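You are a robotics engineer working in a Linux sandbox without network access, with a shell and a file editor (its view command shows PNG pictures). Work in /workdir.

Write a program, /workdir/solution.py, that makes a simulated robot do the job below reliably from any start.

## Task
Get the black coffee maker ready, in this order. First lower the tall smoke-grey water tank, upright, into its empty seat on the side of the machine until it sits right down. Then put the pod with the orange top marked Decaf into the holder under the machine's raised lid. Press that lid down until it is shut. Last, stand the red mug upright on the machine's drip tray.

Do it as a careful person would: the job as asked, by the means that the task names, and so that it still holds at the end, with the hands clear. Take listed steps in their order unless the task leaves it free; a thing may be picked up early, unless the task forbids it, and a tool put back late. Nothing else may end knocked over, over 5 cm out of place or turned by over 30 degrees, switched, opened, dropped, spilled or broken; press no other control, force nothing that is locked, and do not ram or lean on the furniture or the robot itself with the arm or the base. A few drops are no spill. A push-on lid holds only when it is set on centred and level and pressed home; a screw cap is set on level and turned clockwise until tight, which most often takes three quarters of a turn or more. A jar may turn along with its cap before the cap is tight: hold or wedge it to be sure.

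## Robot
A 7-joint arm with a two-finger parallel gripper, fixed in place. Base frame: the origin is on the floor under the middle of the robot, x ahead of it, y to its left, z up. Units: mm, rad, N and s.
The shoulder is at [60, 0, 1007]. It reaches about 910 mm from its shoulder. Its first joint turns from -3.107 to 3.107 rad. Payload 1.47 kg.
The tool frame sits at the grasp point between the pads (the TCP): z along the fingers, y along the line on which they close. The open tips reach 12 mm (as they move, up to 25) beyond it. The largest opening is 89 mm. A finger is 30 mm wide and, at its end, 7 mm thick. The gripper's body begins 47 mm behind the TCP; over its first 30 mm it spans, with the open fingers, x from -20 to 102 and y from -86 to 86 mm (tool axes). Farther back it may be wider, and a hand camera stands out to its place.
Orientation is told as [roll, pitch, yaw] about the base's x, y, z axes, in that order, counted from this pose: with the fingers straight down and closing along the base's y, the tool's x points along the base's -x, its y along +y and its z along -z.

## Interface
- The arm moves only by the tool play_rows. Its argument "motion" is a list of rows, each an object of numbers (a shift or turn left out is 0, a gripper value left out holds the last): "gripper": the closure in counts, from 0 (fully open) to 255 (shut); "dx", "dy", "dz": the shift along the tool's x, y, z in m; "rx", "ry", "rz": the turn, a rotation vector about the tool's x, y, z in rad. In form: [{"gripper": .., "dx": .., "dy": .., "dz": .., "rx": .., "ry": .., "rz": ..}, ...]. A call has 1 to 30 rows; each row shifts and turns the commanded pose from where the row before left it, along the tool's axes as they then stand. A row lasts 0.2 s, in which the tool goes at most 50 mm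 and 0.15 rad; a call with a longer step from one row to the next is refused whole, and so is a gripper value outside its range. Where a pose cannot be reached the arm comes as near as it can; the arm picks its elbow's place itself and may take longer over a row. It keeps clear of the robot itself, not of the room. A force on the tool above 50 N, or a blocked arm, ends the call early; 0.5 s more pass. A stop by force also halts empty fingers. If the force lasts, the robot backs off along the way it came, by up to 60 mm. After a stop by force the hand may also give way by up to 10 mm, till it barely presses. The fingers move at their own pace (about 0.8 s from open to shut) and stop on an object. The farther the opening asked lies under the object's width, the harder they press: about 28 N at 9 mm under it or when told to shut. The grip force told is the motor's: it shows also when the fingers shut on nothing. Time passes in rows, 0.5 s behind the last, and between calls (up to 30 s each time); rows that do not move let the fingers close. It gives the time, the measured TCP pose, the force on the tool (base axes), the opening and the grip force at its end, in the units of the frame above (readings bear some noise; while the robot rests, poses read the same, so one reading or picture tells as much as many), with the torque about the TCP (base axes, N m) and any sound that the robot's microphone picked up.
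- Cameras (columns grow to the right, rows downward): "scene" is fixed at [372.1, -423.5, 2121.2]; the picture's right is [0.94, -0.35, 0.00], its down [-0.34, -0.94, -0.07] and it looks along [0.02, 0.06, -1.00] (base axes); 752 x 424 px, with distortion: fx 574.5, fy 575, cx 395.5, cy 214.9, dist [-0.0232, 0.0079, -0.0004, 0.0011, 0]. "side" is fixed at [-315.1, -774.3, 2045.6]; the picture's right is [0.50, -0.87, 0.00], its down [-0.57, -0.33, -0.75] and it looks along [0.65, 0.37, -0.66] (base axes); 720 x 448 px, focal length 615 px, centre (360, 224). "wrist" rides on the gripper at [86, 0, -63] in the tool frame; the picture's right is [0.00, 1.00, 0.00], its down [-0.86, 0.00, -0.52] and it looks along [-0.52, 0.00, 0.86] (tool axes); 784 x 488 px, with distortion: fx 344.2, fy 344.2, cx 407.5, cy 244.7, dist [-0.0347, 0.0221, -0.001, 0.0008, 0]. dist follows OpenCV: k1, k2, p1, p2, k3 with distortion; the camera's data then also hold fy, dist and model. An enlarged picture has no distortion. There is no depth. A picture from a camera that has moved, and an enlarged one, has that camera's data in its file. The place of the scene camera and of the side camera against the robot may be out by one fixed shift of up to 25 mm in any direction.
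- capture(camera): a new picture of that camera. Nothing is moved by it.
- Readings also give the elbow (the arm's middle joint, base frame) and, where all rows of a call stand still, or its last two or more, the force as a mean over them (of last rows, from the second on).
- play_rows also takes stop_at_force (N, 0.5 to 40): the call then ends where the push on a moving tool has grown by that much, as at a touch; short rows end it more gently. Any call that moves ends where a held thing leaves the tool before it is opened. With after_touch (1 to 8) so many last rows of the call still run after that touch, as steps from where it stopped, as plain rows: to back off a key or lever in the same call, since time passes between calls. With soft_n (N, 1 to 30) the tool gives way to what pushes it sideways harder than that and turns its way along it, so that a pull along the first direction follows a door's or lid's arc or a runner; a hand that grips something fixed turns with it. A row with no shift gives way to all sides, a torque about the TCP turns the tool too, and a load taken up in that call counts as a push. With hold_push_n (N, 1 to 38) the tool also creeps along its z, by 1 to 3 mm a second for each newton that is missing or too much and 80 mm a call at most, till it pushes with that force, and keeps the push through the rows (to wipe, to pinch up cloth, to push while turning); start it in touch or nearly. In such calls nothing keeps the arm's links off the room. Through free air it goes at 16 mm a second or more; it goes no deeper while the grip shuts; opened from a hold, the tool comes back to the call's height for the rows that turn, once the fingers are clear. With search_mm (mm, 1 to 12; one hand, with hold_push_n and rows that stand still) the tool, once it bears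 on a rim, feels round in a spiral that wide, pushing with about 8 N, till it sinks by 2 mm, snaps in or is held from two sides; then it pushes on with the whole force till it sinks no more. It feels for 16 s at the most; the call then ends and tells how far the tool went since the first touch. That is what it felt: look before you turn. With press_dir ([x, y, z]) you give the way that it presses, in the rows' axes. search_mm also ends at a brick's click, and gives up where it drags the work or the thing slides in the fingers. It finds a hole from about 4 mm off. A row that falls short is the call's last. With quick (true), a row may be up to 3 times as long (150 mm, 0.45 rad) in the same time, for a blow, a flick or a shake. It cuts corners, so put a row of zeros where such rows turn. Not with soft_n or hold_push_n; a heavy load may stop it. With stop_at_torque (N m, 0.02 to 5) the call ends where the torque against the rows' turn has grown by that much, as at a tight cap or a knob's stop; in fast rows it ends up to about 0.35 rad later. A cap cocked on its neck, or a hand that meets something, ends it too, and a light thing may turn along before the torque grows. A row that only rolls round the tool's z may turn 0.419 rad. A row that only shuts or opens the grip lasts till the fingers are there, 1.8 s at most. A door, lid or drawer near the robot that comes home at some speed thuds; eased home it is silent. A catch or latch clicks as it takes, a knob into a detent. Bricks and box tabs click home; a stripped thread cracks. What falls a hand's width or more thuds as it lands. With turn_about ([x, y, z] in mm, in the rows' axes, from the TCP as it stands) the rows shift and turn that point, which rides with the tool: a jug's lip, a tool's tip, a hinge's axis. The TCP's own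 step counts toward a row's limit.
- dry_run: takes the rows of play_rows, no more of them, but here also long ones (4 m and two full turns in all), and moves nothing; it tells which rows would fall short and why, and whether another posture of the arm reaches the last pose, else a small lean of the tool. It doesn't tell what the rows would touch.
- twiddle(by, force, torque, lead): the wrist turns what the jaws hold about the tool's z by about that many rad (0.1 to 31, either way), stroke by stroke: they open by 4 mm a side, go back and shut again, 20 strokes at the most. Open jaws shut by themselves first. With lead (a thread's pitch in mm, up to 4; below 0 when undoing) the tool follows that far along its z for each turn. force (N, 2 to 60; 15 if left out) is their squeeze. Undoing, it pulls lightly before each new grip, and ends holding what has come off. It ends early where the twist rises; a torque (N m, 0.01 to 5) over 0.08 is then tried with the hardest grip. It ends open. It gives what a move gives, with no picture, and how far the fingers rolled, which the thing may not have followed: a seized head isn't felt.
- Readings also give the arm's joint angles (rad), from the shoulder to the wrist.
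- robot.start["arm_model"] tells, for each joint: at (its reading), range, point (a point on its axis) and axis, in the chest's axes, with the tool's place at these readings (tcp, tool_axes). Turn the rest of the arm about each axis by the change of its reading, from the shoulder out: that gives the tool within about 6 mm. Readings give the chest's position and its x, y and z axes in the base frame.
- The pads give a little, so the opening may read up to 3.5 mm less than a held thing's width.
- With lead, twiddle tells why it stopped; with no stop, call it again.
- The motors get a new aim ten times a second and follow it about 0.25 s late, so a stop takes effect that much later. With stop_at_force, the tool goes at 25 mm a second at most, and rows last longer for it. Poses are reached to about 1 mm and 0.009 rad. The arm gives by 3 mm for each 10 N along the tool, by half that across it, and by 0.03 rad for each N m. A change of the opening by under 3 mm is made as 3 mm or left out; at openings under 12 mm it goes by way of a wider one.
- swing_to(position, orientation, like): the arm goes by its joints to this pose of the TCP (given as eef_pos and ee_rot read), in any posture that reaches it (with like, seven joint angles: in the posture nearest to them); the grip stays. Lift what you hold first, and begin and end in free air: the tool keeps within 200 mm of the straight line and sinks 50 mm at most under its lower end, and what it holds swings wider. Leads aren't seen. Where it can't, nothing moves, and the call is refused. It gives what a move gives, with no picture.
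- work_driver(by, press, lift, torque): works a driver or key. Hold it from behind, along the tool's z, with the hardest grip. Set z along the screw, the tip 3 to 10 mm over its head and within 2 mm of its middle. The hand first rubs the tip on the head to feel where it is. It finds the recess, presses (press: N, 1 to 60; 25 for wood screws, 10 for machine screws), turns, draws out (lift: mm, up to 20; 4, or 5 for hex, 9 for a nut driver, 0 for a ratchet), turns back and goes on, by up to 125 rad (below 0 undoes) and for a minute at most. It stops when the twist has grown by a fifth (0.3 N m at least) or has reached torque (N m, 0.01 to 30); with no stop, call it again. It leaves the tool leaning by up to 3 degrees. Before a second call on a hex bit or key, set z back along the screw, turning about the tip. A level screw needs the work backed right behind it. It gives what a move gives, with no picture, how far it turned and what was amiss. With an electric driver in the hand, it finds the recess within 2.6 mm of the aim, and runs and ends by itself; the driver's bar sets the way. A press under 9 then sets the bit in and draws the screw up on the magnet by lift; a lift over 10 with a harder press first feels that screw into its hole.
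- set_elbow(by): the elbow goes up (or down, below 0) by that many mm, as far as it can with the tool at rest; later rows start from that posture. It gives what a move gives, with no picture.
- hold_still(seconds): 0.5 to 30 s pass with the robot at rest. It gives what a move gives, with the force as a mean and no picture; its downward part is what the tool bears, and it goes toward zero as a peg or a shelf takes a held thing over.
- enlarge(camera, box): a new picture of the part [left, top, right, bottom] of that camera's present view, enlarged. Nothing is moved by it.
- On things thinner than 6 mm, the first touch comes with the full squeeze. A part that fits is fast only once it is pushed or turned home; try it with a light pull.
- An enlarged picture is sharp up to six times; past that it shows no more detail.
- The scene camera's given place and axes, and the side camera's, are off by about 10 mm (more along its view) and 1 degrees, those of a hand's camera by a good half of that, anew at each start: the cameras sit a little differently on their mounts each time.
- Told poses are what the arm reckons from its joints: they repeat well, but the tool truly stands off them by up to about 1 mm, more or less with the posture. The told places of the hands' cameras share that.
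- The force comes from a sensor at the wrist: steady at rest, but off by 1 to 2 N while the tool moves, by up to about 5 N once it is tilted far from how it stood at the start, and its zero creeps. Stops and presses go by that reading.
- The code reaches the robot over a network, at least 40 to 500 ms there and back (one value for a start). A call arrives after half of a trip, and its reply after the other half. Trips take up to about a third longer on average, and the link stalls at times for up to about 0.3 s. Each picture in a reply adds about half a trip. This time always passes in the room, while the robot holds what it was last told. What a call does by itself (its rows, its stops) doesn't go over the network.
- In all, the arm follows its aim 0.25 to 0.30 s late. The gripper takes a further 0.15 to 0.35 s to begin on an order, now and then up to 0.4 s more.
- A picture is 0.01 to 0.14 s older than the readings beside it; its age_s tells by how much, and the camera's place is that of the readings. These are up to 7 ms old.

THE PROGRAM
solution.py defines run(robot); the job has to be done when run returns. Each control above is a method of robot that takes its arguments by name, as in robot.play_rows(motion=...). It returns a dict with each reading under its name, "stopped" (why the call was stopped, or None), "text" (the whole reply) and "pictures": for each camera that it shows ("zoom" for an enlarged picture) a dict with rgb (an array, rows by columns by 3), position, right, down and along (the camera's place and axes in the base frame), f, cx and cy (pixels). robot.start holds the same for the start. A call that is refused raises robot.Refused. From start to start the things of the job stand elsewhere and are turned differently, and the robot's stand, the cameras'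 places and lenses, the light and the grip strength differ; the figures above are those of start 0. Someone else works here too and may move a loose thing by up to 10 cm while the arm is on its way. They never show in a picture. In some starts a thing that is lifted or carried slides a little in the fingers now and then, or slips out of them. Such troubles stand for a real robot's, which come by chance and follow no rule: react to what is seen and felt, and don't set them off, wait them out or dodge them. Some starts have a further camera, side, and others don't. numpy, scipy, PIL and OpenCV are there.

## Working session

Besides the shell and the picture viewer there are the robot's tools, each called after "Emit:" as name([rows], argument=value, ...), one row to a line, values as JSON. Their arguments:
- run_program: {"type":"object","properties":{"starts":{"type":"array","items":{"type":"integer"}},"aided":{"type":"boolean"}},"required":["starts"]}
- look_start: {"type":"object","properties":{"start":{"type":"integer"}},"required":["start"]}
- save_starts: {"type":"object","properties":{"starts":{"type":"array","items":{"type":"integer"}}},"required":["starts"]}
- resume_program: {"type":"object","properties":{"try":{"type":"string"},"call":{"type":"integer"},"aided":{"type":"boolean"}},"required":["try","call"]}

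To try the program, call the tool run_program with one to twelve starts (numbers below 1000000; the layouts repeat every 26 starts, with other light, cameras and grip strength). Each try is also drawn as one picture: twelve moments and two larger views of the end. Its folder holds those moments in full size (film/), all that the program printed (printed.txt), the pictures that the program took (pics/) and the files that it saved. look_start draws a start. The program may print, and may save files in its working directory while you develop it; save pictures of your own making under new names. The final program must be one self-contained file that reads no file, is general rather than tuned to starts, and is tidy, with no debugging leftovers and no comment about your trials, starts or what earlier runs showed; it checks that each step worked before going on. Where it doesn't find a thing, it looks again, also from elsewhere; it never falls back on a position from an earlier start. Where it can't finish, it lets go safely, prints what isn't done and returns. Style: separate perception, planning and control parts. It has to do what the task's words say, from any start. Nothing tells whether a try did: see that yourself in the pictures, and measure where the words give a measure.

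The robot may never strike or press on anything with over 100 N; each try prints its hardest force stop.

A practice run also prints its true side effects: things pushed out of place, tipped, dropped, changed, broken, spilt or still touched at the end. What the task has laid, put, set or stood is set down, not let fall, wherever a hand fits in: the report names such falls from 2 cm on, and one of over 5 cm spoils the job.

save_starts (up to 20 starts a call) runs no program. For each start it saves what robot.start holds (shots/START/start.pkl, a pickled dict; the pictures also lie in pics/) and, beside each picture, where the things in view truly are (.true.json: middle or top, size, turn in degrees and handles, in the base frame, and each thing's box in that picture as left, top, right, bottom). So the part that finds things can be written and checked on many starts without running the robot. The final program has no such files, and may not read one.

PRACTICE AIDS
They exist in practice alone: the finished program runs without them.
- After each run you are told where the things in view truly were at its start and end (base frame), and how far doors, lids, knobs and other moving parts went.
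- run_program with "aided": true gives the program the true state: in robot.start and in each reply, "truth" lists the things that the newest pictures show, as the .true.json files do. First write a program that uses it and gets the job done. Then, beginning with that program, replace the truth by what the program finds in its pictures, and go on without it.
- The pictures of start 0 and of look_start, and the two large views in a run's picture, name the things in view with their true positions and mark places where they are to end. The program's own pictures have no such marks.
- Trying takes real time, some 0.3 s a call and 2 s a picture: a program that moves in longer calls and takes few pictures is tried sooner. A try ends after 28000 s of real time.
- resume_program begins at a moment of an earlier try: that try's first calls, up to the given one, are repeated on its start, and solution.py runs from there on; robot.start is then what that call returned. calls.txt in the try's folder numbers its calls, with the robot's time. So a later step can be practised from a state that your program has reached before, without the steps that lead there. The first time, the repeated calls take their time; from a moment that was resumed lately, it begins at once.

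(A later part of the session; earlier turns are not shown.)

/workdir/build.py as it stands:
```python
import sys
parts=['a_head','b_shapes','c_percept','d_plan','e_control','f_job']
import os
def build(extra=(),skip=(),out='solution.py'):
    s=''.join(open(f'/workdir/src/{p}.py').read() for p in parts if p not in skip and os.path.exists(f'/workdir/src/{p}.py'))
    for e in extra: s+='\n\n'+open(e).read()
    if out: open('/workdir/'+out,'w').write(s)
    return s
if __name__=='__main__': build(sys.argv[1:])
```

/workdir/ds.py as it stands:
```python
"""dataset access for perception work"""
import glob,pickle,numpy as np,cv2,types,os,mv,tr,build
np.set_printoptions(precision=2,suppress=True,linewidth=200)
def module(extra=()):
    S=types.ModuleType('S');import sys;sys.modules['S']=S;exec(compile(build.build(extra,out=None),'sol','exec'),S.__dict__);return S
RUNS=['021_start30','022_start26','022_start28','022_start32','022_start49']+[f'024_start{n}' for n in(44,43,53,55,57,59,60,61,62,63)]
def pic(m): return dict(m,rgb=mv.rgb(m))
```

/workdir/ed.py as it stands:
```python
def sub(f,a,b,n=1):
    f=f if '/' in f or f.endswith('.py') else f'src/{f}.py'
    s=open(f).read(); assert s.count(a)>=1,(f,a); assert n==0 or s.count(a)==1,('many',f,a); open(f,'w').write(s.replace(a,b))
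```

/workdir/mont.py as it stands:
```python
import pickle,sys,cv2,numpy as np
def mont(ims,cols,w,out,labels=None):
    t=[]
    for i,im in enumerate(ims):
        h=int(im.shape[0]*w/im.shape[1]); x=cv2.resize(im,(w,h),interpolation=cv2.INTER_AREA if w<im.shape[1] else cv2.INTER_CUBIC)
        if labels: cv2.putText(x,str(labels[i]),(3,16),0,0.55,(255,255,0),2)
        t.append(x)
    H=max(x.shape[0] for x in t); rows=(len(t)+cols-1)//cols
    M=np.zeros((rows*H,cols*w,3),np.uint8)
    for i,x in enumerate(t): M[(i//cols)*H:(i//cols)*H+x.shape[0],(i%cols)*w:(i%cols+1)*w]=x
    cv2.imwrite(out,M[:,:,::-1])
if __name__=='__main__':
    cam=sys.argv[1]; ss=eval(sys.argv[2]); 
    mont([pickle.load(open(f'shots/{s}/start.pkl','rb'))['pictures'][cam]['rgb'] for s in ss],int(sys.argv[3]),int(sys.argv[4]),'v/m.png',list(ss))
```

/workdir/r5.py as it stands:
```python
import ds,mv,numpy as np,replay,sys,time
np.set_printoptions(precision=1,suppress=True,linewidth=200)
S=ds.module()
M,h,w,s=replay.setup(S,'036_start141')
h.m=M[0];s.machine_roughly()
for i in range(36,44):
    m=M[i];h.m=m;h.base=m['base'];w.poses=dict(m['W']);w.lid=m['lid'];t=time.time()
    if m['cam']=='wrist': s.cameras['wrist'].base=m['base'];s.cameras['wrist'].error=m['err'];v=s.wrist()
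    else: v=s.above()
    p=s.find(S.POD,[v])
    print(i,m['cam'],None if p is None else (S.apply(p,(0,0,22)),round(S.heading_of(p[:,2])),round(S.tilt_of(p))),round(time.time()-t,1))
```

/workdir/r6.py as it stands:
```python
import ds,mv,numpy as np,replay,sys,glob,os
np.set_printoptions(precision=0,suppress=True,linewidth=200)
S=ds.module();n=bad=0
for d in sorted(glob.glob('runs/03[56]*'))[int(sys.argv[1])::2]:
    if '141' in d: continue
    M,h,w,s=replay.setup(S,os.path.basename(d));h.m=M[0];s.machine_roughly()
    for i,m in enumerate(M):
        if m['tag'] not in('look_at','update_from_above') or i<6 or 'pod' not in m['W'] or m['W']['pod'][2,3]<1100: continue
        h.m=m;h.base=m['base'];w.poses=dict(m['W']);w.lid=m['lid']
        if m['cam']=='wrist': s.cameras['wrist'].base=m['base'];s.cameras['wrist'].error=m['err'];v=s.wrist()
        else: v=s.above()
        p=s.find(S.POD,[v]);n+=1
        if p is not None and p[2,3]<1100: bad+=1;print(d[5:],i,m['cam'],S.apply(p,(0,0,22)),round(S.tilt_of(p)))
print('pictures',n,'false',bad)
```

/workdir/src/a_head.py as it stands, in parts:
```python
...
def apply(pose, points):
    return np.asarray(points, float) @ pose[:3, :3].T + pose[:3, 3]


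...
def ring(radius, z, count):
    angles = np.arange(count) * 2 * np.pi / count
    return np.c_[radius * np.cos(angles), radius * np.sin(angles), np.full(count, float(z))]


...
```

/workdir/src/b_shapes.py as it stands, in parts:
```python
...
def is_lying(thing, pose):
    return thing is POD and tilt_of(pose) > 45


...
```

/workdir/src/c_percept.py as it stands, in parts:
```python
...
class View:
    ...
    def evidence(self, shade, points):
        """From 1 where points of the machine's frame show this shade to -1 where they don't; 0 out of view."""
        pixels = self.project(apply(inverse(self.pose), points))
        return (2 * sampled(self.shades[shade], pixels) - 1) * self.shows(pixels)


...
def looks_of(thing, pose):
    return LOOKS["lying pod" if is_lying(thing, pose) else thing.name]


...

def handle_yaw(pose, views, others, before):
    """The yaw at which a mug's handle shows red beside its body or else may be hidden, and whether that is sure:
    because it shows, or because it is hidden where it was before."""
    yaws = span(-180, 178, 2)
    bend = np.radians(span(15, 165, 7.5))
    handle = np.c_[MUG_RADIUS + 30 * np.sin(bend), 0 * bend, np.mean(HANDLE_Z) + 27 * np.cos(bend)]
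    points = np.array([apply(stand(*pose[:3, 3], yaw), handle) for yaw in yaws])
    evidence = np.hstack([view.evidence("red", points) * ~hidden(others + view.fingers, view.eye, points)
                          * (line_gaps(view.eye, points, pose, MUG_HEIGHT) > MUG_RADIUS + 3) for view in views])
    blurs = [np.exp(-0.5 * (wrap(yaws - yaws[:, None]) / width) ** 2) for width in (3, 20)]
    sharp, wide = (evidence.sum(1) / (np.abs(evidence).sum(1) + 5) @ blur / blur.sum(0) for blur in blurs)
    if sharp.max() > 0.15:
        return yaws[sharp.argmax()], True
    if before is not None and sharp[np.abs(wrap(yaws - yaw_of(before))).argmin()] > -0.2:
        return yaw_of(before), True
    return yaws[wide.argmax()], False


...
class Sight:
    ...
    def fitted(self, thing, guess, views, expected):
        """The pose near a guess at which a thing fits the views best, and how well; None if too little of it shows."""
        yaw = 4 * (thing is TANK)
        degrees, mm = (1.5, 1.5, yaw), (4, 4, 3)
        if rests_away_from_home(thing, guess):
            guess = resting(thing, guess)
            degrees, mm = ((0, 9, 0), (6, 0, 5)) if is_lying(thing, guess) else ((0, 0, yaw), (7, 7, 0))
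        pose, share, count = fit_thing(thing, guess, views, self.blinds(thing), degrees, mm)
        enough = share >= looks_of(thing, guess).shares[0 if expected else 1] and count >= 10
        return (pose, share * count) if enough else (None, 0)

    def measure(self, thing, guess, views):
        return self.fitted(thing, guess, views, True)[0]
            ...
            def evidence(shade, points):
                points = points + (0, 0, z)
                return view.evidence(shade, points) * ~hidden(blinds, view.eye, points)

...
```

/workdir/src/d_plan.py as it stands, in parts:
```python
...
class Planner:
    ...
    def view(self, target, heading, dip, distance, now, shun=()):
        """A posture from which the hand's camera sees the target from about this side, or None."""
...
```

```bash
cd /workdir && cat src/d_plan.py | tail -n +361
```

```text
    def trace(self, postures):
        """The tool's poses while the joints turn evenly from each posture to the next."""
        parts = [np.linspace(a, b, int(np.abs(b - a).max() / 0.02) + 2) for a, b in zip(postures, postures[1:])]
        tools = self.arm.tool(np.concatenate(parts))
        kept = [tools[0]]
        for tool, after in zip(tools, tools[1:]):
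            distance, degrees = gap(kept[-1], after)
            if distance > 28 or degrees > 6:
                kept.append(tool)
        return kept[1:] + [tools[-1]]

    def room(self, joints, opening):
        """The room for the arm and the empty hand in each posture."""
        solids = self.world.solids()
        hand = room_round(placed(self.arm.tool(joints), hand_balls(opening)), solids)
        return np.minimum(hand, self.arm.clearance(joints, solids))

    def way(self, now, goal, opening):
        """Postures through which the empty arm can swing in straight lines, or None."""
        ends = np.array([now, goal])
        at_ends = self.room(ends, opening)

        def clear(a, b):
            joints = np.linspace(a, b, int(np.abs(b - a).max() / 0.04) + 2)
            from_ends = np.abs(joints[:, None] - ends).max(2)
            wanted = np.minimum(35, (np.minimum(at_ends - 2, 10) + 100 * from_ends).min(1))
            return (self.room(joints, opening) > wanted).all()

        def shortened(postures):
            if len(postures) == 1:
                return []
            farthest = next(i for i in range(len(postures) - 1, 0, -1) if i == 1 or clear(postures[0], postures[i]))
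            return [postures[farthest]] + shortened(postures[farthest:])

        if clear(now, goal):
            return [goal]
        ahead, behind = [[now]], [[goal]]
        for spread in (0.05, 0.15, 0.3, 0.3, 0.5, 0.5, 0.7, 0.7, 0.9, 0.9, 1.2, 1.2):
            for via in self.vias(now, goal, spread, opening):
                joined = []
                for tree in (ahead, behind):
                    nearest = min(tree, key=lambda branch: np.linalg.norm(branch[-1] - via))
                    for branch in [tree[0]] + [nearest] * (nearest is not tree[0]):
                        if clear(branch[-1], via):
                            joined.append(branch + [via])
                            tree.append(joined[-1])
                            break
                if len(joined) == 2:
                    return shortened(joined[0] + joined[1][-2::-1])
        return None

    def vias(self, now, goal, spread, opening, count=200):
        """Postures scattered between two others, with the hand drawn back from the counter and up."""
        shares = np.clip(self.rng.uniform(-0.2, 1.2, (count, 1)), 0, 1)
        seeds = now + shares * (goal - now) + self.rng.normal(0, spread, (count, 7))
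        tools = self.arm.tool(seeds)
        tools[:, :3, 3] += self.rng.uniform((-80, -250, -40), (80, 0, 250), (count, 3))
        vias = self.arm.solve(seeds, tools, rounds=8)[0]
        vias = vias[self.arm.sure(vias) & (self.arm.tool(vias)[:, 2, 3] < 1650)]
        vias = vias[self.room(vias, opening) > 55]
        return sorted(vias, key=lambda via: np.linalg.norm(via - now) + np.linalg.norm(via - goal))[:30]

    def hops(self, a, b):
        """Splits a swing into parts in which the tool neither strays far from a straight line nor sinks."""
        joints = np.linspace(a, b, 13)
        tips = self.arm.tool(joints)[:, :3, 3]
        strays = np.linalg.norm(tips - np.linspace(tips[0], tips[-1], len(tips)), axis=1).max()
        sinks = min(tips[0, 2], tips[-1, 2]) - tips[:, 2].min()
        if strays < 110 and sinks < 25 and np.abs(b - a).max() < 0.9:
            return [b]
        middle = joints[3 + np.argmax(self.arm.sure(joints[3:10]) * 10 - np.abs(np.arange(7) - 3))]
        return self.hops(a, middle) + self.hops(middle, b)

    def open_space(self, joints, opening, to_swing_to):
        """The nearest posture with room for a swing from which a straight move leads to this one."""
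        def good(posture, room):
            return room > 50 and (not to_swing_to or self.arm.sure(posture[None])[0])

        room = self.room(joints[None], opening)[0]
        if good(joints, room):
            return joints
        tool = self.arm.tool(joints)[0]
        heading = heading_of(tool[:, 2])
        moves = grid((0, 60, 130, 200), (20, 80, 150, 220), (0, 15, 30))
        best = (room if not to_swing_to else -np.inf, joints)
        for back, up, dip in sorted(moves, key=lambda move: np.linalg.norm(move * (1, 1, 4))):
            pitch = turn("z", heading) @ turn("y", dip) @ turn("z", -heading)
            away = shift(*tool[:3, 3] + backwards(heading, (back, up))[0]) @ pitch @ shift(*-tool[:3, 3]) @ tool
            postures, kept = self.arm.follow(joints[None], interpolate([tool, away])[None])
            rooms = self.room(postures[0], opening)
            if kept[0] and rooms.min() > min(room, 30) - 4:
                if good(postures[0, -1], rooms[-1]):
                    return postures[0, -1]
                best = max(best, (rooms[-1], postures[0, -1]), key=lambda entry: entry[0])
        return best[1]

    # Views

    def view(self, target, heading, dip, distance, now, shun=()):
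        """A posture from which the hand's camera sees the target from about this side, or None."""
        solids = self.world.solids()
        blinds = [solid.grown(-self.world.doubt) for solid in without(solids, "unseen")]
        blinds = [solid for solid in blinds if solid.distance(np.array(target, float)) > 15]
        rated = []
        for sideways, steeper, farther in grid(range(-60, 61, 15), range(-30, 21, 10), (0.85, 1, 1.2, 1.4)):
            eye = shift(*target) @ aim(heading + sideways, dip + steeper) @ shift(z=-distance * farther)
            tool = eye @ turn("y", -6) @ inverse(CAMERA_MOUNT)
            if self.arm.reaches(tool) and all(np.linalg.norm(eye[:3, 3] - place) > 100 for place in shun):
                rated.append((abs(sideways) / 10 + abs(steeper) / 8 + abs(farther - 1) * 8, eye[:3, 3], tool))
        clear = ((cost, tool) for cost, eye, tool in sorted(rated, key=lambda entry: entry[0])
                 if room_round(placed(tool[None], hand_balls(FULL_OPENING)), solids)[0] > 40
                 and not any(solid.hides(eye, [target])[0] for solid in blinds))
        while some := list(itertools.islice(clear, 16)):
            found = self.postures_for([tool[None] for _, tool in some], solids, now)
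            found = [(cost + extra, joints) for (cost, _), (extra, joints) in zip(some, found)
                     if joints is not None and self.room(joints[None], FULL_OPENING)[0] > 20]
            if found:
                return min(found, key=lambda entry: entry[0])[1]
        return None

    # The lid

    def lid_stroke(self, reach, now):
        """The posture to begin in, the tool's poses from there down to the lid's catch, and the way out."""
        angles = np.linspace(min(self.world.lid + 8, LID_WIDEST), 3, int(self.world.lid / 5) + 2)
        strokes = []
        for heading, dip in itertools.product((30, 45, 60, 75, 90, 105), (25, 35, 45)):
            arc = [lid_push(angle, heading, dip, reach) for angle in angles]
            come, go = backwards(heading, (100, 45), (0, 25)), backwards(heading, (10, 25), (90, 60))
            down, out = [shift(*offset) @ arc[0] for offset in come] + arc, [shift(*offset) @ arc[-1] for offset in go]
            strokes.append((abs(heading - 80) / 30 + abs(dip - 40) / 15, down, out))
        found = self.postures_for([interpolate(down + out) for _, down, out in strokes],
                                  without(self.world.solids(), "lid"), now)
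        (_, down, out), (_, joints) = min(zip(strokes, found), key=lambda pair: pair[0][0] + pair[1][0])
        return joints, down, out

    # Transfers

    def transfer(self, thing, now):
        """A transfer to the thing's place or, failing that, to a spot on the counter where it is easier to take.
        As a last resort the mug is moved out of its way."""
        options = {"tank": self.tank_options, "pod": self.pod_options, "mug": self.mug_options}[thing.name]
        direct = self.best(options(), now)
        if direct and direct.cost < 16:
            return direct
        aside = self.best(self.aside_options(thing), now)
        poses = self.world.poses
        mug_in_the_way = thing is not MUG and "mug" in poses and gap(poses["mug"], poses[thing.name])[0] < 200
        if mug_in_the_way and not (direct or aside):
            return self.best((option for option in self.aside_options(MUG)
                              if gap(option.route[-1], poses[thing.name])[0] > 210), now)
        return aside if aside and not (direct and direct.cost < aside.cost + 8) else direct

    def can_stand(self, thing, pose):
        """Tells whether there is room on the counter right under a pose."""
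        below = shift(z=3) @ resting(thing, pose)
        others = without(self.world.solids(but=thing), "counter")
        return room_round(placed(interpolate([pose, below], 10), balls(thing.skin, 0)), others).min() > 4

    def best_led_on(self, transfer, step):
        """Tells whether a thing that has slid by this step of its route is better led on than set down: if it can't
        stand there, or if its goal is nearer than the counter and the hand still has room."""
        pose, rest = transfer.route[step], replace(transfer, route=transfer.route[step - 1:])
        near = gap(pose, transfer.route[-1])[0] < pose[2, 3] - COUNTER_Z
        return not self.can_stand(transfer.thing, pose) or near and self.carry_room(rest) > 2

    def hand_room(self, thing, grasp, pose):
        """The room for the open hand on its way to the thing at this pose."""
        path = interpolate(grasp.approach(pose), step=15)
        return room_round(placed(path, hand_balls(grasp.opening)), self.world.solids(but=thing)).min()

    def carry_room(self, transfer):
        """The room for the closed hand and for its load between lifting off and setting down."""
        solids = self.world.solids(but=transfer.thing)
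        poses = interpolate(transfer.route[1:-1])
        hand = room_round(placed(poses @ transfer.grasp.tool, hand_balls(transfer.grasp.width)), solids)
        load = room_round(placed(poses, balls(transfer.thing.skin, 0)), without(solids, "counter"))
        return min(hand.min(), load.min() + max(3, 4 - load[0]))

    def usable(self, thing, grasps, pose):
        """The grasps for which there is room at this pose, each with its cost."""
        rated = []
        for grasp in grasps:
            tool = pose @ grasp.tool
            if self.arm.reaches(tool) and (room := self.hand_room(thing, grasp, pose)) > self.LEAST_ROOM:
                failures = sum(max(gap(tool, failure)) < 10 for failure in self.world.failures)
                rated.append((grasp, grasp.cost + shortfall(room, 15) + 2 * failures ** 2))
        if not rated:
            return []
        paths = [(pose @ grasp.tool)[None] for grasp, _ in rated]
        postures = self.postures_for(paths, self.world.solids(but=thing), self.arm.limits.mean(1))
        return [(grasp, cost + 0.3 * extra) for (grasp, cost), (extra, joints) in zip(rated, postures)
                if joints is not None]

    def best(self, options, now, batch=24, batches=4):
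        """The cheapest of these transfers that can be done, or None."""
        tried = Counter()

        def for_variety(option):
            tried[id(option.grasp)] += 1
            return option.cost + 0.04 * tried[id(option.grasp)]

        def roomy():
            ends = set()
            for option in sorted(sorted(options, key=lambda option: option.cost), key=for_variety):
                end = id(option.grasp), option.route[-1].tobytes(), round(option.route[1][2, 3])
                if end in ends or not self.arm.reaches(option.route[-1] @ option.grasp.tool):
                    continue
                room = self.hand_room(option.thing, option.grasp, option.route[-1])
                if room > self.LEAST_ROOM and (room := min(room, self.carry_room(option))) > self.LEAST_ROOM:
                    if room > 12:
                        ends.add(end)
                    yield replace(option, cost=option.cost + shortfall(room, 15))

        candidates = roomy()
        for _ in range(batches):
            some = list(itertools.islice(candidates, batch))
            if not some:
                break
            postures = self.postures_for([option.path() for option in some], self.world.solids(but=some[0].thing), now)
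            done = [replace(option, cost=option.cost + cost, joints=joints)
                    for option, (cost, joints) in zip(some, postures) if joints is not None]
            if done:
                return min(done, key=lambda option: option.cost)
        return None

    @staticmethod
    def ways_over_counter(start, end, lifts):
        """Routes from a thing's pose to an upright one, straight or round by the front, each with its cost."""
        for lift in lifts:
            z = max(COUNTER_Z + lift, start[2, 3] + 7)
            first, last = raised(start, z), raised(end, z)
            yield [start, first, last], lift / 40
            for y in (-125, -150):
                out, back = shift(y=y - first[1, 3]) @ first, shift(y=y - last[1, 3]) @ last
                turned = shift(*(back - out)[:3, 3]) @ out
                yield [start, first, out, back, last], lift / 40 + 0.6 + (-125 - y) / 40
                yield [start, first, turned, back, last], lift / 40 + 0.8 + (-125 - y) / 40

    def tank_options(self):
        """Low over the counter into line with the seat, then up over the seat's lip and in from the front."""
        lane, over = SEAT[0, 3] - 4, SEAT_LIP_Z + 18
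        for flip in (0, 180):
            start = self.world.poses["tank"] @ turn("z", flip)
            for grasp, cost in self.usable(TANK, tank_grasps(True), start):
                lined_up = stand(lane, np.clip(start[1, 3], -100, SEAT[1, 3]), COUNTER_Z)
                for route, extra in self.ways_over_counter(start, lined_up, (17, 55, 110)):
                    z = max(over, route[-1][2, 3])
                    route += [stand(lane, y, z) for y in (-28, SEAT[1, 3]) if y > lined_up[1, 3]]
                    route += [raised(SEAT, over), SEAT]
                    yield Transfer(TANK, grasp, route, cost + extra + abs(yaw_of(start)) / 90)

    def pod_options(self):
        """To the front of the machine, up before the holder, and in under the lid."""
        start = self.world.poses["pod"]
        over = HOLDER_TOP_Z + 9
        for grasp, cost in self.usable(POD, pod_grasps(True), start):
            for heading in (74, 82, 90):
                yaw = heading - heading_of(grasp.tool[:, 2])
                front = stand(*backwards(heading, (105, over))[0], yaw)
                for route, extra in self.ways_over_counter(start, front, (25, 115)):
                    route += [front, stand(0, -4, over, yaw), stand(0, -2, HOLDER_FLOOR_Z + POD_SINK, yaw)]
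                    extra += abs(wrap(yaw - yaw_of(start))) / 90 + (90 - heading) / 30
                    yield Transfer(POD, grasp, route, cost + extra, sink=POD_SINK)

    def mug_options(self):
        """Low to the front of the tray, up over its edge, and in under the head."""
        start = self.world.poses["mug"]
        over = TRAY_Z + 7
        for grasp, cost in self.usable(MUG, mug_grasps(True), start):
            for heading, y in itertools.product((45, 60, 75, 90, 105), (-4, -11)):
                yaw = heading - heading_of(grasp.tool[:, 2])
                goal = stand(0, y, TRAY_Z, yaw)
                if room_round(placed(goal[None], balls(MUG.skin, 0)), without(MACHINE, "tray"))[0] < 8:
                    continue
                for route, extra in self.ways_over_counter(start, stand(0, -135, 0, yaw), (10, 27)):
                    route += [stand(0, -125, over, yaw), raised(goal, over), goal]
                    yield Transfer(MUG, grasp, route, cost + extra + abs(wrap(yaw - yaw_of(start))) / 90 - y / 10)

    def spare_spots(self, thing):
        """Free poses at the counter's front in which a thing is handier to take, or nearer, each with its cost."""
        pose = self.world.poses[thing.name]
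        others = without(self.world.solids(but=thing), "counter")
        spots = {"tank": grid((-116,), (-85,), (0, 180)),
                 "pod": grid((-100, 20, 90, 160, 230), (-140,), range(0, 360, 30)),
                 "mug": grid((0, 90, 170, 240), (-135,), range(0, 360, 15))}[thing.name]
        for x, y, yaw in spots:
            goal = stand(x, y, COUNTER_Z, yaw)
            room = room_round(placed(goal[None], balls(thing.skin, 0)), others)[0]
            if room < (5 if thing is TANK else 25):
                continue
            was, then = (np.linalg.norm(place[:3, 3] - self.arm.shoulder) for place in (pose, goal))
            bearing = heading_of(goal[:3, 3] - self.arm.shoulder)
            cost = shortfall(room, 60) / 5 + max(0, then - 650) / 60
            if thing is not MUG or not 45 <= abs(wrap(yaw - np.clip(bearing + 15, 50, 90))) <= 160:
                yield goal, cost
            elif then < was - 70:
                yield goal, cost + 3
            if is_lying(thing, pose) and abs(wrap(yaw - bearing)) > 70:
                yield lying(x, y, COUNTER_Z, yaw), cost + 3

    def aside_options(self, thing):
        """Over the counter to a spare spot."""
        grasps, lifts = {"tank": (tank_grasps, (17, 55, 110)), "pod": (pod_grasps, (12, 115)),
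                         "mug": (mug_grasps, (6,))}[thing.name]
        goals = list(self.spare_spots(thing))
        for flip in (0, 180) if thing is TANK else (0,):
            start = self.world.poses[thing.name] @ turn("z", flip)
            for (grasp, cost), (goal, extra) in itertools.product(self.usable(thing, grasps(False), start), goals):
                tool = goal @ grasp.tool
                across = abs(wrap(heading_of(tool[:, 0] + tool[:, 2]) - 65))
                distance, degrees = gap(start, goal)
                if (across < 75 or is_lying(thing, goal)) and max(distance, degrees) > 20 and self.arm.reaches(tool):
                    extra += cost + across / 60 + degrees / 90 + distance / 300
                    for route, detour in self.ways_over_counter(start, goal, lifts):
                        yield Transfer(thing, grasp, route + [goal], extra + detour, final=False)
```

```bash
cd /workdir && cat src/e_control.py src/f_job.py
```

```text
# ======================================================================================================
# Control
# ======================================================================================================

FINGERS_DOWN = np.diag([-1.0, 1.0, -1.0])


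class Control:
    """Moves the hand in the machine's frame and keeps the newest readings."""

    ROW_KEYS = ("dx", "dy", "dz", "rx", "ry", "rz")

    def __init__(self, robot):
        self.robot = robot
        self.base = np.eye(4)
        self.reading = robot.start
        self.clicked = False

    @property
    def tool(self):
        pose = shift(*self.reading["eef_pos"])
        pose[:3, :3] = Rotation.from_euler("xyz", self.reading["ee_rot"]).as_matrix() @ FINGERS_DOWN
        return self.base @ pose

    @property
    def joints(self):
        return np.array(self.reading["joint angles"])

    @property
    def force(self):
        return self.base[:3, :3] @ self.reading["force"]

    @property
    def width(self):
        return self.reading["gripper_width"]

    @property
    def stopped(self):
        return self.reading["stopped"]

    def rows(self, poses):
        rows = []
        for a, b in zip(poses, poses[1:]):
            step = inverse(a) @ b
            values = np.r_[step[:3, 3] / 1000, Rotation.from_matrix(step[:3, :3]).as_rotvec()]
            rows.append(dict(zip(self.ROW_KEYS, values.tolist())))
        return rows

    def play(self, poses, **options):
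        """Leads the tool through poses, one a row. False if the robot stopped on the way."""
        rows = self.rows([self.tool, *poses])
        for first in range(0, len(rows), 30):
            self.reading = self.robot.play_rows(motion=rows[first:first + 30], **options)
            self.clicked |= "click" in str(self.reading.get("heard"))
            if self.stopped:
                return False
        return True

    def line(self, goal, speed=120.0, **options):
        """A straight move that starts and ends gently."""
        distance, degrees = gap(self.tool, goal)
        count = int(np.ceil(1.3 * max(distance / (0.2 * speed), degrees / min(6.0, 0.05 * speed), 0.5)))
        pace = np.minimum(np.minimum(np.arange(1, count + 1), np.arange(count, 0, -1)), 1 + count / 6)
        fine = interpolate([self.tool, goal], max(distance, 0.01) / 400, max(degrees, 0.01) / 400)
        return self.play(fine[np.round(np.cumsum(pace) / pace.sum() * (len(fine) - 1)).astype(int)], **options)

    def settle(self, goal, leeway=0.6):
        """Takes out what is left between the tool and its goal."""
        for _ in range(2):
            distance, degrees = gap(self.tool, goal)
            if distance < leeway and degrees < leeway / 3:
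                break
            self.line(goal, 60)

    def grip(self, opening):
        counts = float(np.clip(255 * (1 - opening / FULL_OPENING), 0, 255))
        self.reading = self.robot.play_rows(motion=[{"gripper": round(counts)}])

    def keep_hold(self):
        """Shuts the fingers fully if they press on nothing."""
        if self.reading["grasp_force"] < 8:
            self.grip(0)

    def swing(self, joints, tool):
        """Goes by the joints to a posture in which the tool has this pose. False if that is refused."""
        pose = inverse(self.base) @ tool
        try:
            self.reading = self.robot.swing_to(
                position=pose[:3, 3].tolist(), like=joints.tolist(),
                orientation=Rotation.from_matrix(pose[:3, :3] @ FINGERS_DOWN).as_euler("xyz").tolist())
        except self.robot.Refused:
            return False
        return True


# ======================================================================================================
# The job
# ======================================================================================================

class Mishap(Exception):
    """Something went otherwise than planned; the step is to be taken up again after a new look."""


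class Bump(Mishap):
    """The hand or its load met something, which may have been shifted."""


class Job:
    """Takes the steps in their order, and checks each before it goes on."""

    TRIES = 10

    def __init__(self, robot):
        self.robot = robot
        self.hand = Control(robot)
        self.world = World()
        self.sight = Sight(robot, self.hand, self.world)
        self.planner = None
        self.load = None

    def run(self):
        steps = [("the tank is not in its seat", lambda: self.bring(TANK)),
                 ("the pod is not in the holder", lambda: self.bring(POD)),
                 ("the lid is not shut", self.shut_lid),
                 ("the mug is not on the drip tray", lambda: self.bring(MUG))]
        try:
            self.survey()
            while steps:
                steps[0][1]()
                steps.pop(0)
            print("The coffee maker is ready.")
        except (Failed, Mishap, self.robot.Refused) as reason:
            print(f"Stopped: {reason}. Not done: " + "; ".join(text for text, _ in steps) + ".")
        self.stand_clear()

    # Getting about and looking

    def rebase(self, base):
        self.hand.base = base
        self.planner = Planner(Arm(self.robot.start, base), self.world)

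    def draw_back(self):
        """A straight move of the empty hand out into open space."""
        joints = self.hand.joints
        away = self.planner.open_space(joints, self.hand.width, False)
        if away is not joints:
            self.hand.line(self.hand.tool @ inverse(self.planner.arm.tool(joints)[0]) @ self.planner.arm.tool(away)[0])

    def go(self, joints, opening, path):
        """Brings the empty hand, opened this far, to the beginning of a path, in this posture or one as good."""
        hand, planner = self.hand, self.planner
        allowed = planner.strain_along(joints, path) + 1.5

        def arrives(now):
            end = planner.glide(now, path[:1], max(opening, hand.width))
            return end is not None and planner.strain_along(end, path) <= allowed

        for _ in range(7):
            if not arrives(hand.joints):
                self.draw_back()
                hand.grip(opening)
                self.travel(planner.open_space(joints, opening, True), arrives)
                allowed += 2
            if arrives(hand.joints):
                hand.grip(opening)
                if hand.line(path[0]):
                    return
        raise Mishap("The arm found no way to where it was to go")

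    def travel(self, joints, good):
        """Goes through open space to a posture: led by the tool where that ends in a good one, else in swings."""
        hand, planner = self.hand, self.planner
        way = planner.way(hand.joints, joints, hand.width)
        if way is None:
            return
        way = [hand.joints] + way
        tools = planner.trace(way)
        end = planner.glide(hand.joints, tools, hand.width)
        if end is not None and good(end):
            hand.play(tools)
            return
        for hop in [hop for a, b in zip(way, way[1:]) for hop in planner.hops(a, b)]:
            tool = planner.arm.tool(hop)[0]
            if not hand.swing(hop, tool) and planner.glide(hand.joints, [tool], hand.width) is not None:
                hand.line(tool)
            if np.abs(hand.joints - hop).max() > 0.35:
                planner.arm.missed.append(hop)
                return

    def look_at(self, target, heading, dip, distance, shun=()):
        """A picture of the target from about this side, or None if the hand can't get there."""
        joints = self.planner.view(target, heading, dip, distance, self.hand.joints, shun)
        if joints is None:
            return None
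        try:
            self.go(joints, FULL_OPENING, self.planner.arm.tool(joints))
        except Mishap:
            return None
        return self.sight.wrist()

    def survey(self):
        """Finds the machine and the loose things, first from the ceiling and then closely."""
        self.rebase(self.sight.machine_roughly())
        self.sight.update_from_above(THINGS)
        self.world.doubt, self.world.unseen = 55, TANK_HEIGHT
        self.look_round()

    def look_round(self):
        """Measures the machine from several sides, and the loose things in the same pictures."""
        world, views, base = self.world, [], None
        for heading, dip, distance in [(90, 45, 470), (120, 40, 370), (55, 50, 370), (90, 30, 420), (80, 60, 400),
                                       (100, 50, 520), (40, 40, 480)]:
            view = self.look_at((0, -20, 1120), heading, dip, distance, [view.eye for view in views])
            if view is None:
                continue
            views.append(view)
            base = self.sight.machine_closely(views)
            if base is not None:
                self.rebase(base)
                world.doubt = 5
                world.unseen = max([thing.height for thing in THINGS if thing.name not in world.poses], default=0)
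                if len(views) >= 4:
                    break
        if base is None:
            raise Failed("the coffee maker could not be measured")
        world.doubt = world.unseen = 0
        for thing in world.loose:
            self.sight.update(thing, views)

    def locate(self, thing):
        """Looks down at a thing: where it is thought to be, then along the counter, and at its home."""
        world = self.world
        self.draw_back()
        self.sight.update_from_above((thing,))
        places = [(x, -80, COUNTER_Z, 50) for x in (0, 250, -110, 420)]
        places.insert(1, (*thing.home[:3, 3], 30))
        if thing.name in world.poses:
            pose = world.poses[thing.name]
            on_counter = level_under(pose[:3, 3] + (0, 0, 10)) == COUNTER_Z
            places = [(*pose[:3, 3], dip) for dip in ((65, 45) if on_counter else (30,))] + places
        eyes = []
        for x, y, z, dip in places:
            world.unseen = thing.height
            target = np.array([x, y, z + thing.height * 0.9])
            heading = np.clip(heading_of(target - self.planner.arm.shoulder), 45, 110)
            view = self.look_at(target, heading, dip, 280, eyes)
            world.unseen = 0
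            if view is not None:
                eyes.append(view.eye)
                if self.sight.update(thing, [view]):
                    return
        raise Failed(f"the {thing.name} is nowhere to be seen")

    # Moving things

    def bring(self, thing):
        """Brings a thing to its place, by way of a handier spot if need be."""
        world, mishap = self.world, None
        for _ in range(self.TRIES):
            if isinstance(mishap, Bump):
                self.look_round()
            self.sight.update_from_above([other for other in world.loose if other is not TANK])
            if mishap or thing is MUG or thing.name not in world.poses:
                self.locate(thing)
            if thing.is_home(world.poses[thing.name]):
                break
            plan, mishap = self.planner.transfer(thing, self.hand.joints), None
            if plan is None:
                raise Failed(f"the {thing.name} can't be taken where it is")
            grip = plan.route[0] @ plan.grasp.tool
            try:
                self.take(plan)
                self.carry(plan)
                self.set_down(plan)
            except Mishap as error:
                print(f"{error}; looking again.")
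                mishap = error
                world.failures.append(grip)
                self.let_go()
            if not mishap and thing.is_home(world.poses[thing.name]):
                break
        else:
            raise Failed(f"the {thing.name} didn't get to its place in {self.TRIES} tries")
        world.loose.remove(thing)

    def take(self, plan):
        """Closes in on the thing, with a new look at each stop, and grips it."""
        hand, thing, grasp = self.hand, plan.thing, plan.grasp
        self.go(plan.joints, grasp.opening, plan.path())
        stops = len(grasp.way_out)
        for stop in range(1, stops + 1):
            self.check_place(plan, 25 if stop == 1 else 10)
            goal = grasp.approach(plan.route[0])[stop]
            if not (hand.line(goal, 40, stop_at_force=6) if stop == stops else hand.line(goal, 90)):
                hand.line(grasp.approach(plan.route[0])[stop - 1], 60)
                raise Bump("The hand touched something")
            if stop >= stops - 1:
                hand.settle(goal)
        self.check_place(plan, 10)
        hand.grip(grasp.width - 2 if thing.frail else 0)
        hand.keep_hold()
        self.load = plan
        if not grasp.fits(hand.width):
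            raise Mishap(f"The {grasp.kind} grip on the {thing.name} shut to {hand.width:.0f} mm")

    def check_place(self, plan, leeway):
        """Looks at the thing again, and fits the plan to where it is if that is near enough."""
        thing, views = plan.thing, [self.sight.wrist()]
        pose = self.sight.measure(thing, plan.route[0], views)
        if pose is None:
            del self.world.poses[thing.name]
            self.sight.update(thing, views)
            raise Mishap(f"The {thing.name} is not where it was")
        self.world.poses[thing.name] = pose
        distance, degrees = gap(plan.route[0], pose)
        if distance > leeway or degrees > leeway / 1.5:
            raise Mishap(f"The {thing.name} is {distance:.0f} mm and {degrees:.0f} degrees off")
        plan.route[:2] = pose, raised(pose, plan.route[1][2, 3])

    def check_hold(self, plan):
        """Makes sure that the thing is still held, and measures how it sits in the fingers."""
        self.hand.keep_hold()
        if not plan.grasp.fits(self.hand.width):
            raise Mishap(f"The {plan.thing.name} slipped out")
        pose = self.sight.in_hand(plan.thing, self.hand.tool @ inverse(plan.grasp.tool))
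        if pose is not None:
            plan.grasp = replace(plan.grasp, tool=inverse(pose) @ self.hand.tool)

    def carry(self, plan):
        """Leads the thing to over its goal. If it slides too far on the way, it is to be gripped anew."""
        hand = self.hand
        plan.grasp = first = replace(plan.grasp, tool=inverse(plan.route[0]) @ hand.tool)
        for step, (before, pose) in enumerate(zip(plan.route, plan.route[1:-1]), 1):
            if sum(gap(before, pose)) < 1:
                continue
            guard = {"stop_at_force": 10} if plan.final and pose is plan.route[-2] else {}
            arrived = hand.line(pose @ plan.grasp.tool, 90, **guard)
            self.check_hold(plan)
            if not arrived:
                hand.line(before @ plan.grasp.tool, 40)
                raise Bump(f"The {plan.thing.name} was held up on its way")
            slid, leant = gap(first.tool, plan.grasp.tool)
            if (slid > plan.thing.most_slide or leant > 5) and not self.planner.best_led_on(plan, step):
                raise Mishap(f"The {plan.thing.name} has slid in the fingers")
            hand.settle(pose @ plan.grasp.tool, 2.0)
        hand.settle(plan.route[-2] @ plan.grasp.tool)

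    def set_down(self, plan):
        """Lowers the thing until it is borne at the right height, lets go, draws back and looks."""
        hand, thing, goal = self.hand, plan.thing, plan.route[-1]
        lowest = goal if plan.sink else shift(z=-8) @ goal
        for x, y in [(0, 0), (0, 0), (3, 4), (-3, 4), (3, -4), (-3, -4)]:
            aside = shift(x, y)
            hand.line(aside @ plan.route[-2] @ plan.grasp.tool, 40)
            hand.line(aside @ lowest @ plan.grasp.tool, 20, stop_at_force=5 if x else 3)
            self.check_hold(plan)
            if (hand.tool @ inverse(plan.grasp.tool))[2, 3] - goal[2, 3] < 5:
                break
        else:
            raise Bump(f"The {thing.name} doesn't go down")
        grasp = plan.grasp
        pose = hand.tool @ inverse(grasp.tool)
        hand.grip(grasp.opening)
        self.load = None
        for tool in grasp.approach(pose)[-2::-1]:
            hand.line(tool, 70)
        pose = self.sight.measure(thing, shift(z=-plan.sink) @ pose, [self.sight.wrist()])
        if pose is None:
            del self.world.poses[thing.name]
            raise Mishap(f"The {thing.name} is not where it was let go")
        self.world.poses[thing.name] = pose

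    def let_go(self):
        """Sets down what is still held, wherever that is, and draws the hand back."""
        hand, plan = self.hand, self.load
        if plan is None:
            return
        pose = hand.tool @ inverse(plan.grasp.tool)
        rest = self.world.poses[plan.thing.name] = resting(plan.thing, pose)
        if plan.grasp.fits(hand.width):
            hand.line(raised(rest, max(pose[2, 3], rest[2, 3] + 8)) @ plan.grasp.tool, 40, stop_at_force=4)
            hand.line(shift(z=-30) @ rest @ plan.grasp.tool, 25, stop_at_force=4)
            pose = self.world.poses[plan.thing.name] = hand.tool @ inverse(plan.grasp.tool)
        hand.grip(plan.grasp.opening)
        self.load = None
        for tool in plan.grasp.approach(pose)[-2::-1]:
            hand.line(tool, 60, stop_at_force=12)

    # The lid

    def shut_lid(self):
        """Leads the lid down with the shut fingers and presses it until its catch takes."""
        hand = self.hand
        for reach in (98, 118, 98):
            joints, down, out = self.planner.lid_stroke(reach, hand.joints)
            if joints is None:
                continue
            self.go(joints, 0, interpolate(down + out))
            hand.line(down[1], 80)
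            hand.clicked = False
            hand.play(interpolate(down[1:], 6), stop_at_force=20)
            while not hand.clicked and hand.force[2] < 42 and hand.tool[2, 3] > down[-1][2, 3] - 14:
                hand.line(shift(z=-3) @ hand.tool, 15)
            for tool in out:
                hand.line(tool, 70)
            self.world.lid = self.sight.lid_angle(self.sight.wrist())
            if hand.clicked and self.world.lid < 6:
                self.world.lid = 0.0
                return
        raise Failed("the lid's catch didn't take")

    def stand_clear(self):
        try:
            if self.planner is not None:
                self.let_go()
                self.draw_back()
        except self.robot.Refused:
            print("The hand could not be drawn back.")


def run(robot):
    Job(robot).run()
```

```bash
cd /workdir && cat > x.py <<'EOF'
from ed import sub
sub('c_percept','''def handle_yaw(pose, views''','''def shows_pod_colours(pose, view):
    """Tells whether most of a pod at this pose shows the white of its cup or the orange of its top."""
    points = apply(pose, np.concatenate([ring(11, z, 10) for z in (6, 16, 26)]))[None]
    return np.maximum(view.evidence("white", points), view.evidence("orange", points)).mean() > 0.15


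def handle_yaw(pose, views''')
sub('c_percept','''        enough = share >= looks_of(thing, guess).shares[0 if expected else 1] and count >= 10
''','''        enough = share >= looks_of(thing, guess).shares[0 if expected else 1] and count >= 10
        if is_lying(thing, guess) and not expected:
            enough = enough and any(shows_pod_colours(pose, view) for view in views)
''')
EOF
PYTHONPATH=$PYTHONPATH:/workdir python3 x.py && export OMP_NUM_THREADS=1 && (timeout 560 python3 r6.py 0 > o0.txt 2>&1 & timeout 560 python3 r6.py 1 > o1.txt 2>&1; wait; cat o0.txt o1.txt)
```

```text
035_start123 32 wrist [ 396. -187.  934.] 82
035_start125 32 wrist [ 753. -202.  936.] 82
036_start135 47 scene [-178.   40.  935.] 82
pictures 51 false 3
035_start128 32 wrist [-167.   18.  937.] 82
pictures 48 false 1
```

```bash
cd /workdir && export OMP_NUM_THREADS=1 && sed -i "s/orange {v.evidence(\"orange\",pts).mean():.2f}')/orange {v.evidence(\"orange\",pts).mean():.2f} max {np.maximum(v.evidence(\"orange\",pts),v.evidence(\"white\",pts)).mean():.2f}')/" r7.py && (timeout 560 python3 r7.py 0 > o0.txt 2>&1 & timeout 560 python3 r7.py 1 > o1.txt 2>&1; wait; cat o0.txt o1.txt)
```

```text
start121 49 -
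start123 32 wrist [ 396. -187.  934.] share 0.76 n 22 white -1.00 orange 0.24 max 0.24
start125 32 wrist [ 753. -202.  936.] share 0.26 n 9 white 0.04 orange -0.87 max 0.17
start127 51 -
start127 52 -
start129 30 -
start129 31 -
start129 41 -
start131 30 -
start131 31 -
start135 47 scene [-178.   40.  935.] share 0.58 n 19 white -1.00 orange 0.95 max 0.95
start137 32 -
start139 32 -
start128 32 wrist [-167.   18.  937.] share 0.67 n 14 white -1.00 orange 0.33 max 0.33
start134 30 -
start141 36 scene [  7. -45. 957.] share 0.97 n 31 white 0.48 orange -1.00 max 0.48
start141 38 wrist [  7. -44. 955.] share 0.98 n 46 white 0.90 orange -1.00 max 0.90
start141 39 wrist [  6. -47. 957.] share 0.98 n 65 white 1.00 orange -1.00 max 1.00
start141 40 wrist [  8. -44. 954.] share 1.00 n 47 white 0.59 orange -1.00 max 0.59
start141 42 wrist [  7. -47. 955.] share 0.70 n 35 white 1.00 orange -1.00 max 1.00
start117 24 scene [   8. -100.  934.] share 0.97 n 32 white 0.75 orange -1.00 max 0.75
start117 26 wrist [  7. -98. 936.] share 0.92 n 60 white 1.00 orange -1.00 max 1.00
start117 27 wrist [  7. -97. 935.] share 1.00 n 64 white 1.00 orange -1.00 max 1.00
start117 1 scene [   8. -101.  934.] share 0.88 n 29 white 0.78 orange -1.00 max 0.78
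start117 2 wrist [ -9. -92. 935.] share 0.84 n 32 white 0.92 orange -1.00 max 0.92
start117 3 -
start117 4 wrist [  7. -96. 936.] share 0.86 n 38 white 0.92 orange -1.00 max 0.92
start117 5 wrist [  8. -96. 935.] share 0.86 n 38 white 0.96 orange -1.00 max 0.96
start117 7 scene [   8. -101.  934.] share 1.00 n 33 white 0.78 orange -1.00 max 0.78
start117 13 wrist [  7. -98. 936.] share 0.87 n 53 white 0.36 orange -0.67 max 0.69
start65 1 scene [101. -96. 935.] share 1.00 n 32 white 1.00 orange -1.00 max 1.00
start65 2 wrist [ 93. -85. 935.] share 1.00 n 38 white 1.00 orange -1.00 max 1.00
start65 3 wrist [ 99. -89. 935.] share 0.98 n 46 white 0.98 orange -1.00 max 0.98
start65 4 wrist [101. -89. 935.] share 0.80 n 33 white 1.00 orange -1.00 max 1.00
start65 5 wrist [ 99. -88. 934.] share 0.98 n 41 white 1.00 orange -1.00 max 1.00
```

```bash
cd /workdir && cat > x.py <<'EOF'
from ed import sub
sub('c_percept','''def shows_pod_colours(pose, view):
    """Tells whether most of a pod at this pose shows the white of its cup or the orange of its top."""
    points = apply(pose, np.concatenate([ring(11, z, 10) for z in (6, 16, 26)]))[None]
    return np.maximum(view.evidence("white", points), view.evidence("orange", points)).mean() > 0.15
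''','''def shows_white_cup(pose, view):
    """Tells whether the cup of a pod at this pose mostly shows white."""
    points = apply(pose, np.concatenate([ring(11, z, 10) for z in (6, 16, 26)]))
    return view.evidence("white", points[None]).mean() > 0.12
''')
sub('c_percept','shows_pod_colours(pose, view) for','shows_white_cup(pose, view) for')
EOF
PYTHONPATH=$PYTHONPATH:/workdir python3 x.py && export OMP_NUM_THREADS=1 && (timeout 560 python3 r6.py 0 > o0.txt 2>&1 & timeout 560 python3 r6.py 1 > o1.txt 2>&1; wait; cat o0.txt o1.txt); awk 'length>120' src/*.py
```

```text
pictures 51 false 0
pictures 48 false 0
```

```bash
cd /workdir && export OMP_NUM_THREADS=1 && python3 r5.py; cat fall.sh; python3 build.py dev.py; sed -n 115,130p runs/036_start141/calls.txt | cut -c1-200
```

```text
36 scene (array([  6.9, -45.2, 957.4]), -27, 82) 1.2
37 scene (array([  7. , -45.2, 957.4]), -27, 82) 1.2
38 wrist (array([  7.2, -43.9, 955.1]), -26, 82) 1.7
39 wrist (array([  6.5, -46.6, 957.2]), -28, 82) 1.2
40 wrist (array([  8.2, -43.8, 953.9]), -27, 82) 1.2
41 wrist None 1.0
42 wrist (array([  7. , -47.2, 955.2]), -33, 82) 1.1
43 wrist None 1.1
export OMP_NUM_THREADS=1 OPENBLAS_NUM_THREADS=1
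python3 fake.py "range(0,26,2)" > /tmp/fa.txt 2>&1 & python3 fake.py "range(1,26,2)" > /tmp/fb.txt 2>&1; wait
cat /tmp/fa.txt /tmp/fb.txt | grep -v "^press\|is ready" | sed 's/\[[^]]*915\. *\]//g' | awk '/^[0-9]/{print $0 " <- " a; a=""; next}{a=a $0 "|"}' | sort -n | sed "s/(5.9, 'palm t[0-9]* body[^)]*)//"
115 163.8 s play_rows
116 163.9 s capture
117 166.9 s play_rows
118 168.4 s play_rows
119 170.0 s play_rows
120 171.3 s play_rows
121 174.7 s play_rows
122 177.9 s play_rows
123 178.0 s capture
124 179.0 s capture
125 181.4 s play_rows
126 183.6 s play_rows
127 183.7 s capture
128 185.8 s play_rows
129 188.7 s play_rows
130 189.6 s play_rows
```

Emit:
resume_program(try="036_start141", call=123)

```text
start 141: the program ran to its end; ended at 245 s after 39 calls; force stops 0; side effects: none; picture: runs/037_start141/film.png
truly, at the start (base frame, mm): water tank middle [320.0, 390.0, 1040.0], turned 0.0 degrees; water tank seat top [312.0, 622.0, 935.0], turned 0.0 degrees; coffee pod middle [591.0, 304.0, 936.0], turned 90.0 degrees; pod holder top [430.0, 465.0, 1130.0], turned 0.0 degrees; pod lid middle [430.0, 487.0, 1240.0], turned to 61.9 degrees (shut 0.0, open 75.0); mug middle [717.0, 406.0, 963.0], turned -72.0 degrees
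truly, at the end (base frame, mm): water tank middle [312.0, 622.0, 1060.0], turned 0.0 degrees; water tank seat top [312.0, 622.0, 935.0], turned 0.0 degrees; coffee pod middle [437.0, 421.0, 954.0], turned -95.0 degrees; pod holder top [430.0, 465.0, 1130.0], turned 0.0 degrees; pod lid middle [430.0, 487.0, 1239.0], turned to 61.8 degrees (shut 0.0, open 75.0); mug middle [717.0, 406.0, 963.0], turned -72.0 degrees; drip tray top [430.0, 465.0, 935.0], turned 0.0 degrees; pod coffee maker middle [391.0, 555.0, 1062.0], turned 0.0 degrees; small cup button middle [395.0, 605.0, 1212.0], slid to -0.0 (shut 0.0, open 2.0); large cup button middle [465.0, 605.0, 1212.0], slid to -0.0 (shut 0.0, open 2.0); coffee maker power button middle [430.0, 665.0, 1212.0], slid to -0.0 (shut 0.0, open 2.0); coffee drawer middle [508.0, 547.0, 779.0], slid to 0.0 (shut 0.0, open 444.0)
truly, parts that move: pod lid turns from 0 (shut) to 75 (open) degrees: 61.9 at the start, 61.8 to 61.9 on the way, 61.8 at the end; large cup button slides from 0 (shut) to 2 (open) mm: -0 at the start, -0 to -0 on the way, -0 at the end; small cup button slides from 0 (shut) to 2 (open) mm: -0 at the start, -0 to -0 on the way, -0 at the end; coffee maker power button slides from 0 (shut) to 2 (open) mm: -0 at the start, -0 to -0 on the way, -0 at the end; radio power button slides from 0 (shut) to 2 (open) mm: -0 at the start, -0 to -0 on the way, -0 at the end; disc play button slides from 0 (shut) to 2 (open) mm: -0 at the start, -0 to -0 on the way, -0 at the end; next track button slides from 0 (shut) to 2 (open) mm: -0 at the start, -0 to -0 on the way, -0 at the end; disc tray slides from 0 (shut) to 135 (open) mm: 0 at the start, 0 to 0 on the way, 0 at the end
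pod:*top c12 h137 d51 [-12.1 -34.6 951.8]
The pod is 9 mm and 17 degrees off; looking again.
Stopped: the pod can't be taken where it is. Not done: the pod is not in the holder; the lid is not shut; the mug is not on the drip tray.
```

```bash
cd /workdir && cat runs/037_start141/printed.txt | cut -c1-220; cat runs/037_start141/calls.txt | tail -30 | cut -c1-100; ls runs/037_start141/pics | head -50; cat mv.py
```

```text
pod:*top c12 h137 d51 [-12.1 -34.6 951.8]
The pod is 9 mm and 17 degrees off; looking again.
Stopped: the pod can't be taken where it is. Not done: the pod is not in the holder; the lid is not shut; the mug is not on the drip tray.
133 195.0 s play_rows
134 195.1 s capture
135 197.1 s play_rows
136 200.0 s play_rows
137 200.1 s capture
138 203.7 s capture
139 205.2 s capture
140 210.0 s play_rows
141 216.7 s play_rows
142 216.8 s capture
143 218.5 s play_rows
144 218.6 s capture
145 220.2 s play_rows
146 221.1 s play_rows
147 221.9 s play_rows
148 222.1 s capture
149 224.4 s play_rows
150 225.3 s play_rows
151 226.1 s play_rows
152 226.2 s capture
153 226.6 s capture
154 230.6 s play_rows
155 230.7 s capture
156 233.6 s play_rows
157 234.8 s play_rows
158 241.8 s play_rows
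159 243.0 s play_rows
160 243.9 s play_rows
161 244.7 s play_rows
162 244.9 s capture
149_scene.json
149_scene.png
150_scene.json
150_scene.png
151_scene.json
151_scene.png
154_wrist.json
154_wrist.png
158_wrist.json
158_wrist.png
161_wrist.json
161_wrist.png
165_wrist.json
165_wrist.png
166_scene.json
166_scene.png
167_scene.json
167_scene.png
171_wrist.json
171_wrist.png
173_wrist.json
173_wrist.png
177_wrist.json
177_wrist.png
181_wrist.json
181_wrist.png
182_scene.json
182_scene.png
184_scene.json
184_scene.png
192_wrist.json
192_wrist.png
import pickle,glob,json,sys,cv2,numpy as np
from mont import mont
def load(run):
    d=glob.glob(f'/workdir/runs/{run}')[0];M=pickle.load(open(d+'/meta.pkl','rb'))
    files=sorted(f for f in glob.glob(d+'/pics/*.png') if not f.split('/')[-1].startswith('000'))
    files=files[len(files)-len(M):]
    for m,f in zip(M,files): m['file']=f
    return M
def rgb(m): return cv2.imread(m['file'])[:,:,::-1].copy()
if __name__=='__main__':
    M=load(sys.argv[1]);idx=eval(sys.argv[2]) if len(sys.argv)>2 else range(len(M))
    mont([rgb(M[i]) for i in idx],int(sys.argv[3]) if len(sys.argv)>3 else 6,int(sys.argv[4]) if len(sys.argv)>4 else 300,'v/m.png',[f"{i} {M[i]['tag'][:7]} t{M[i]['t']:.0f}" for i in idx])
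```

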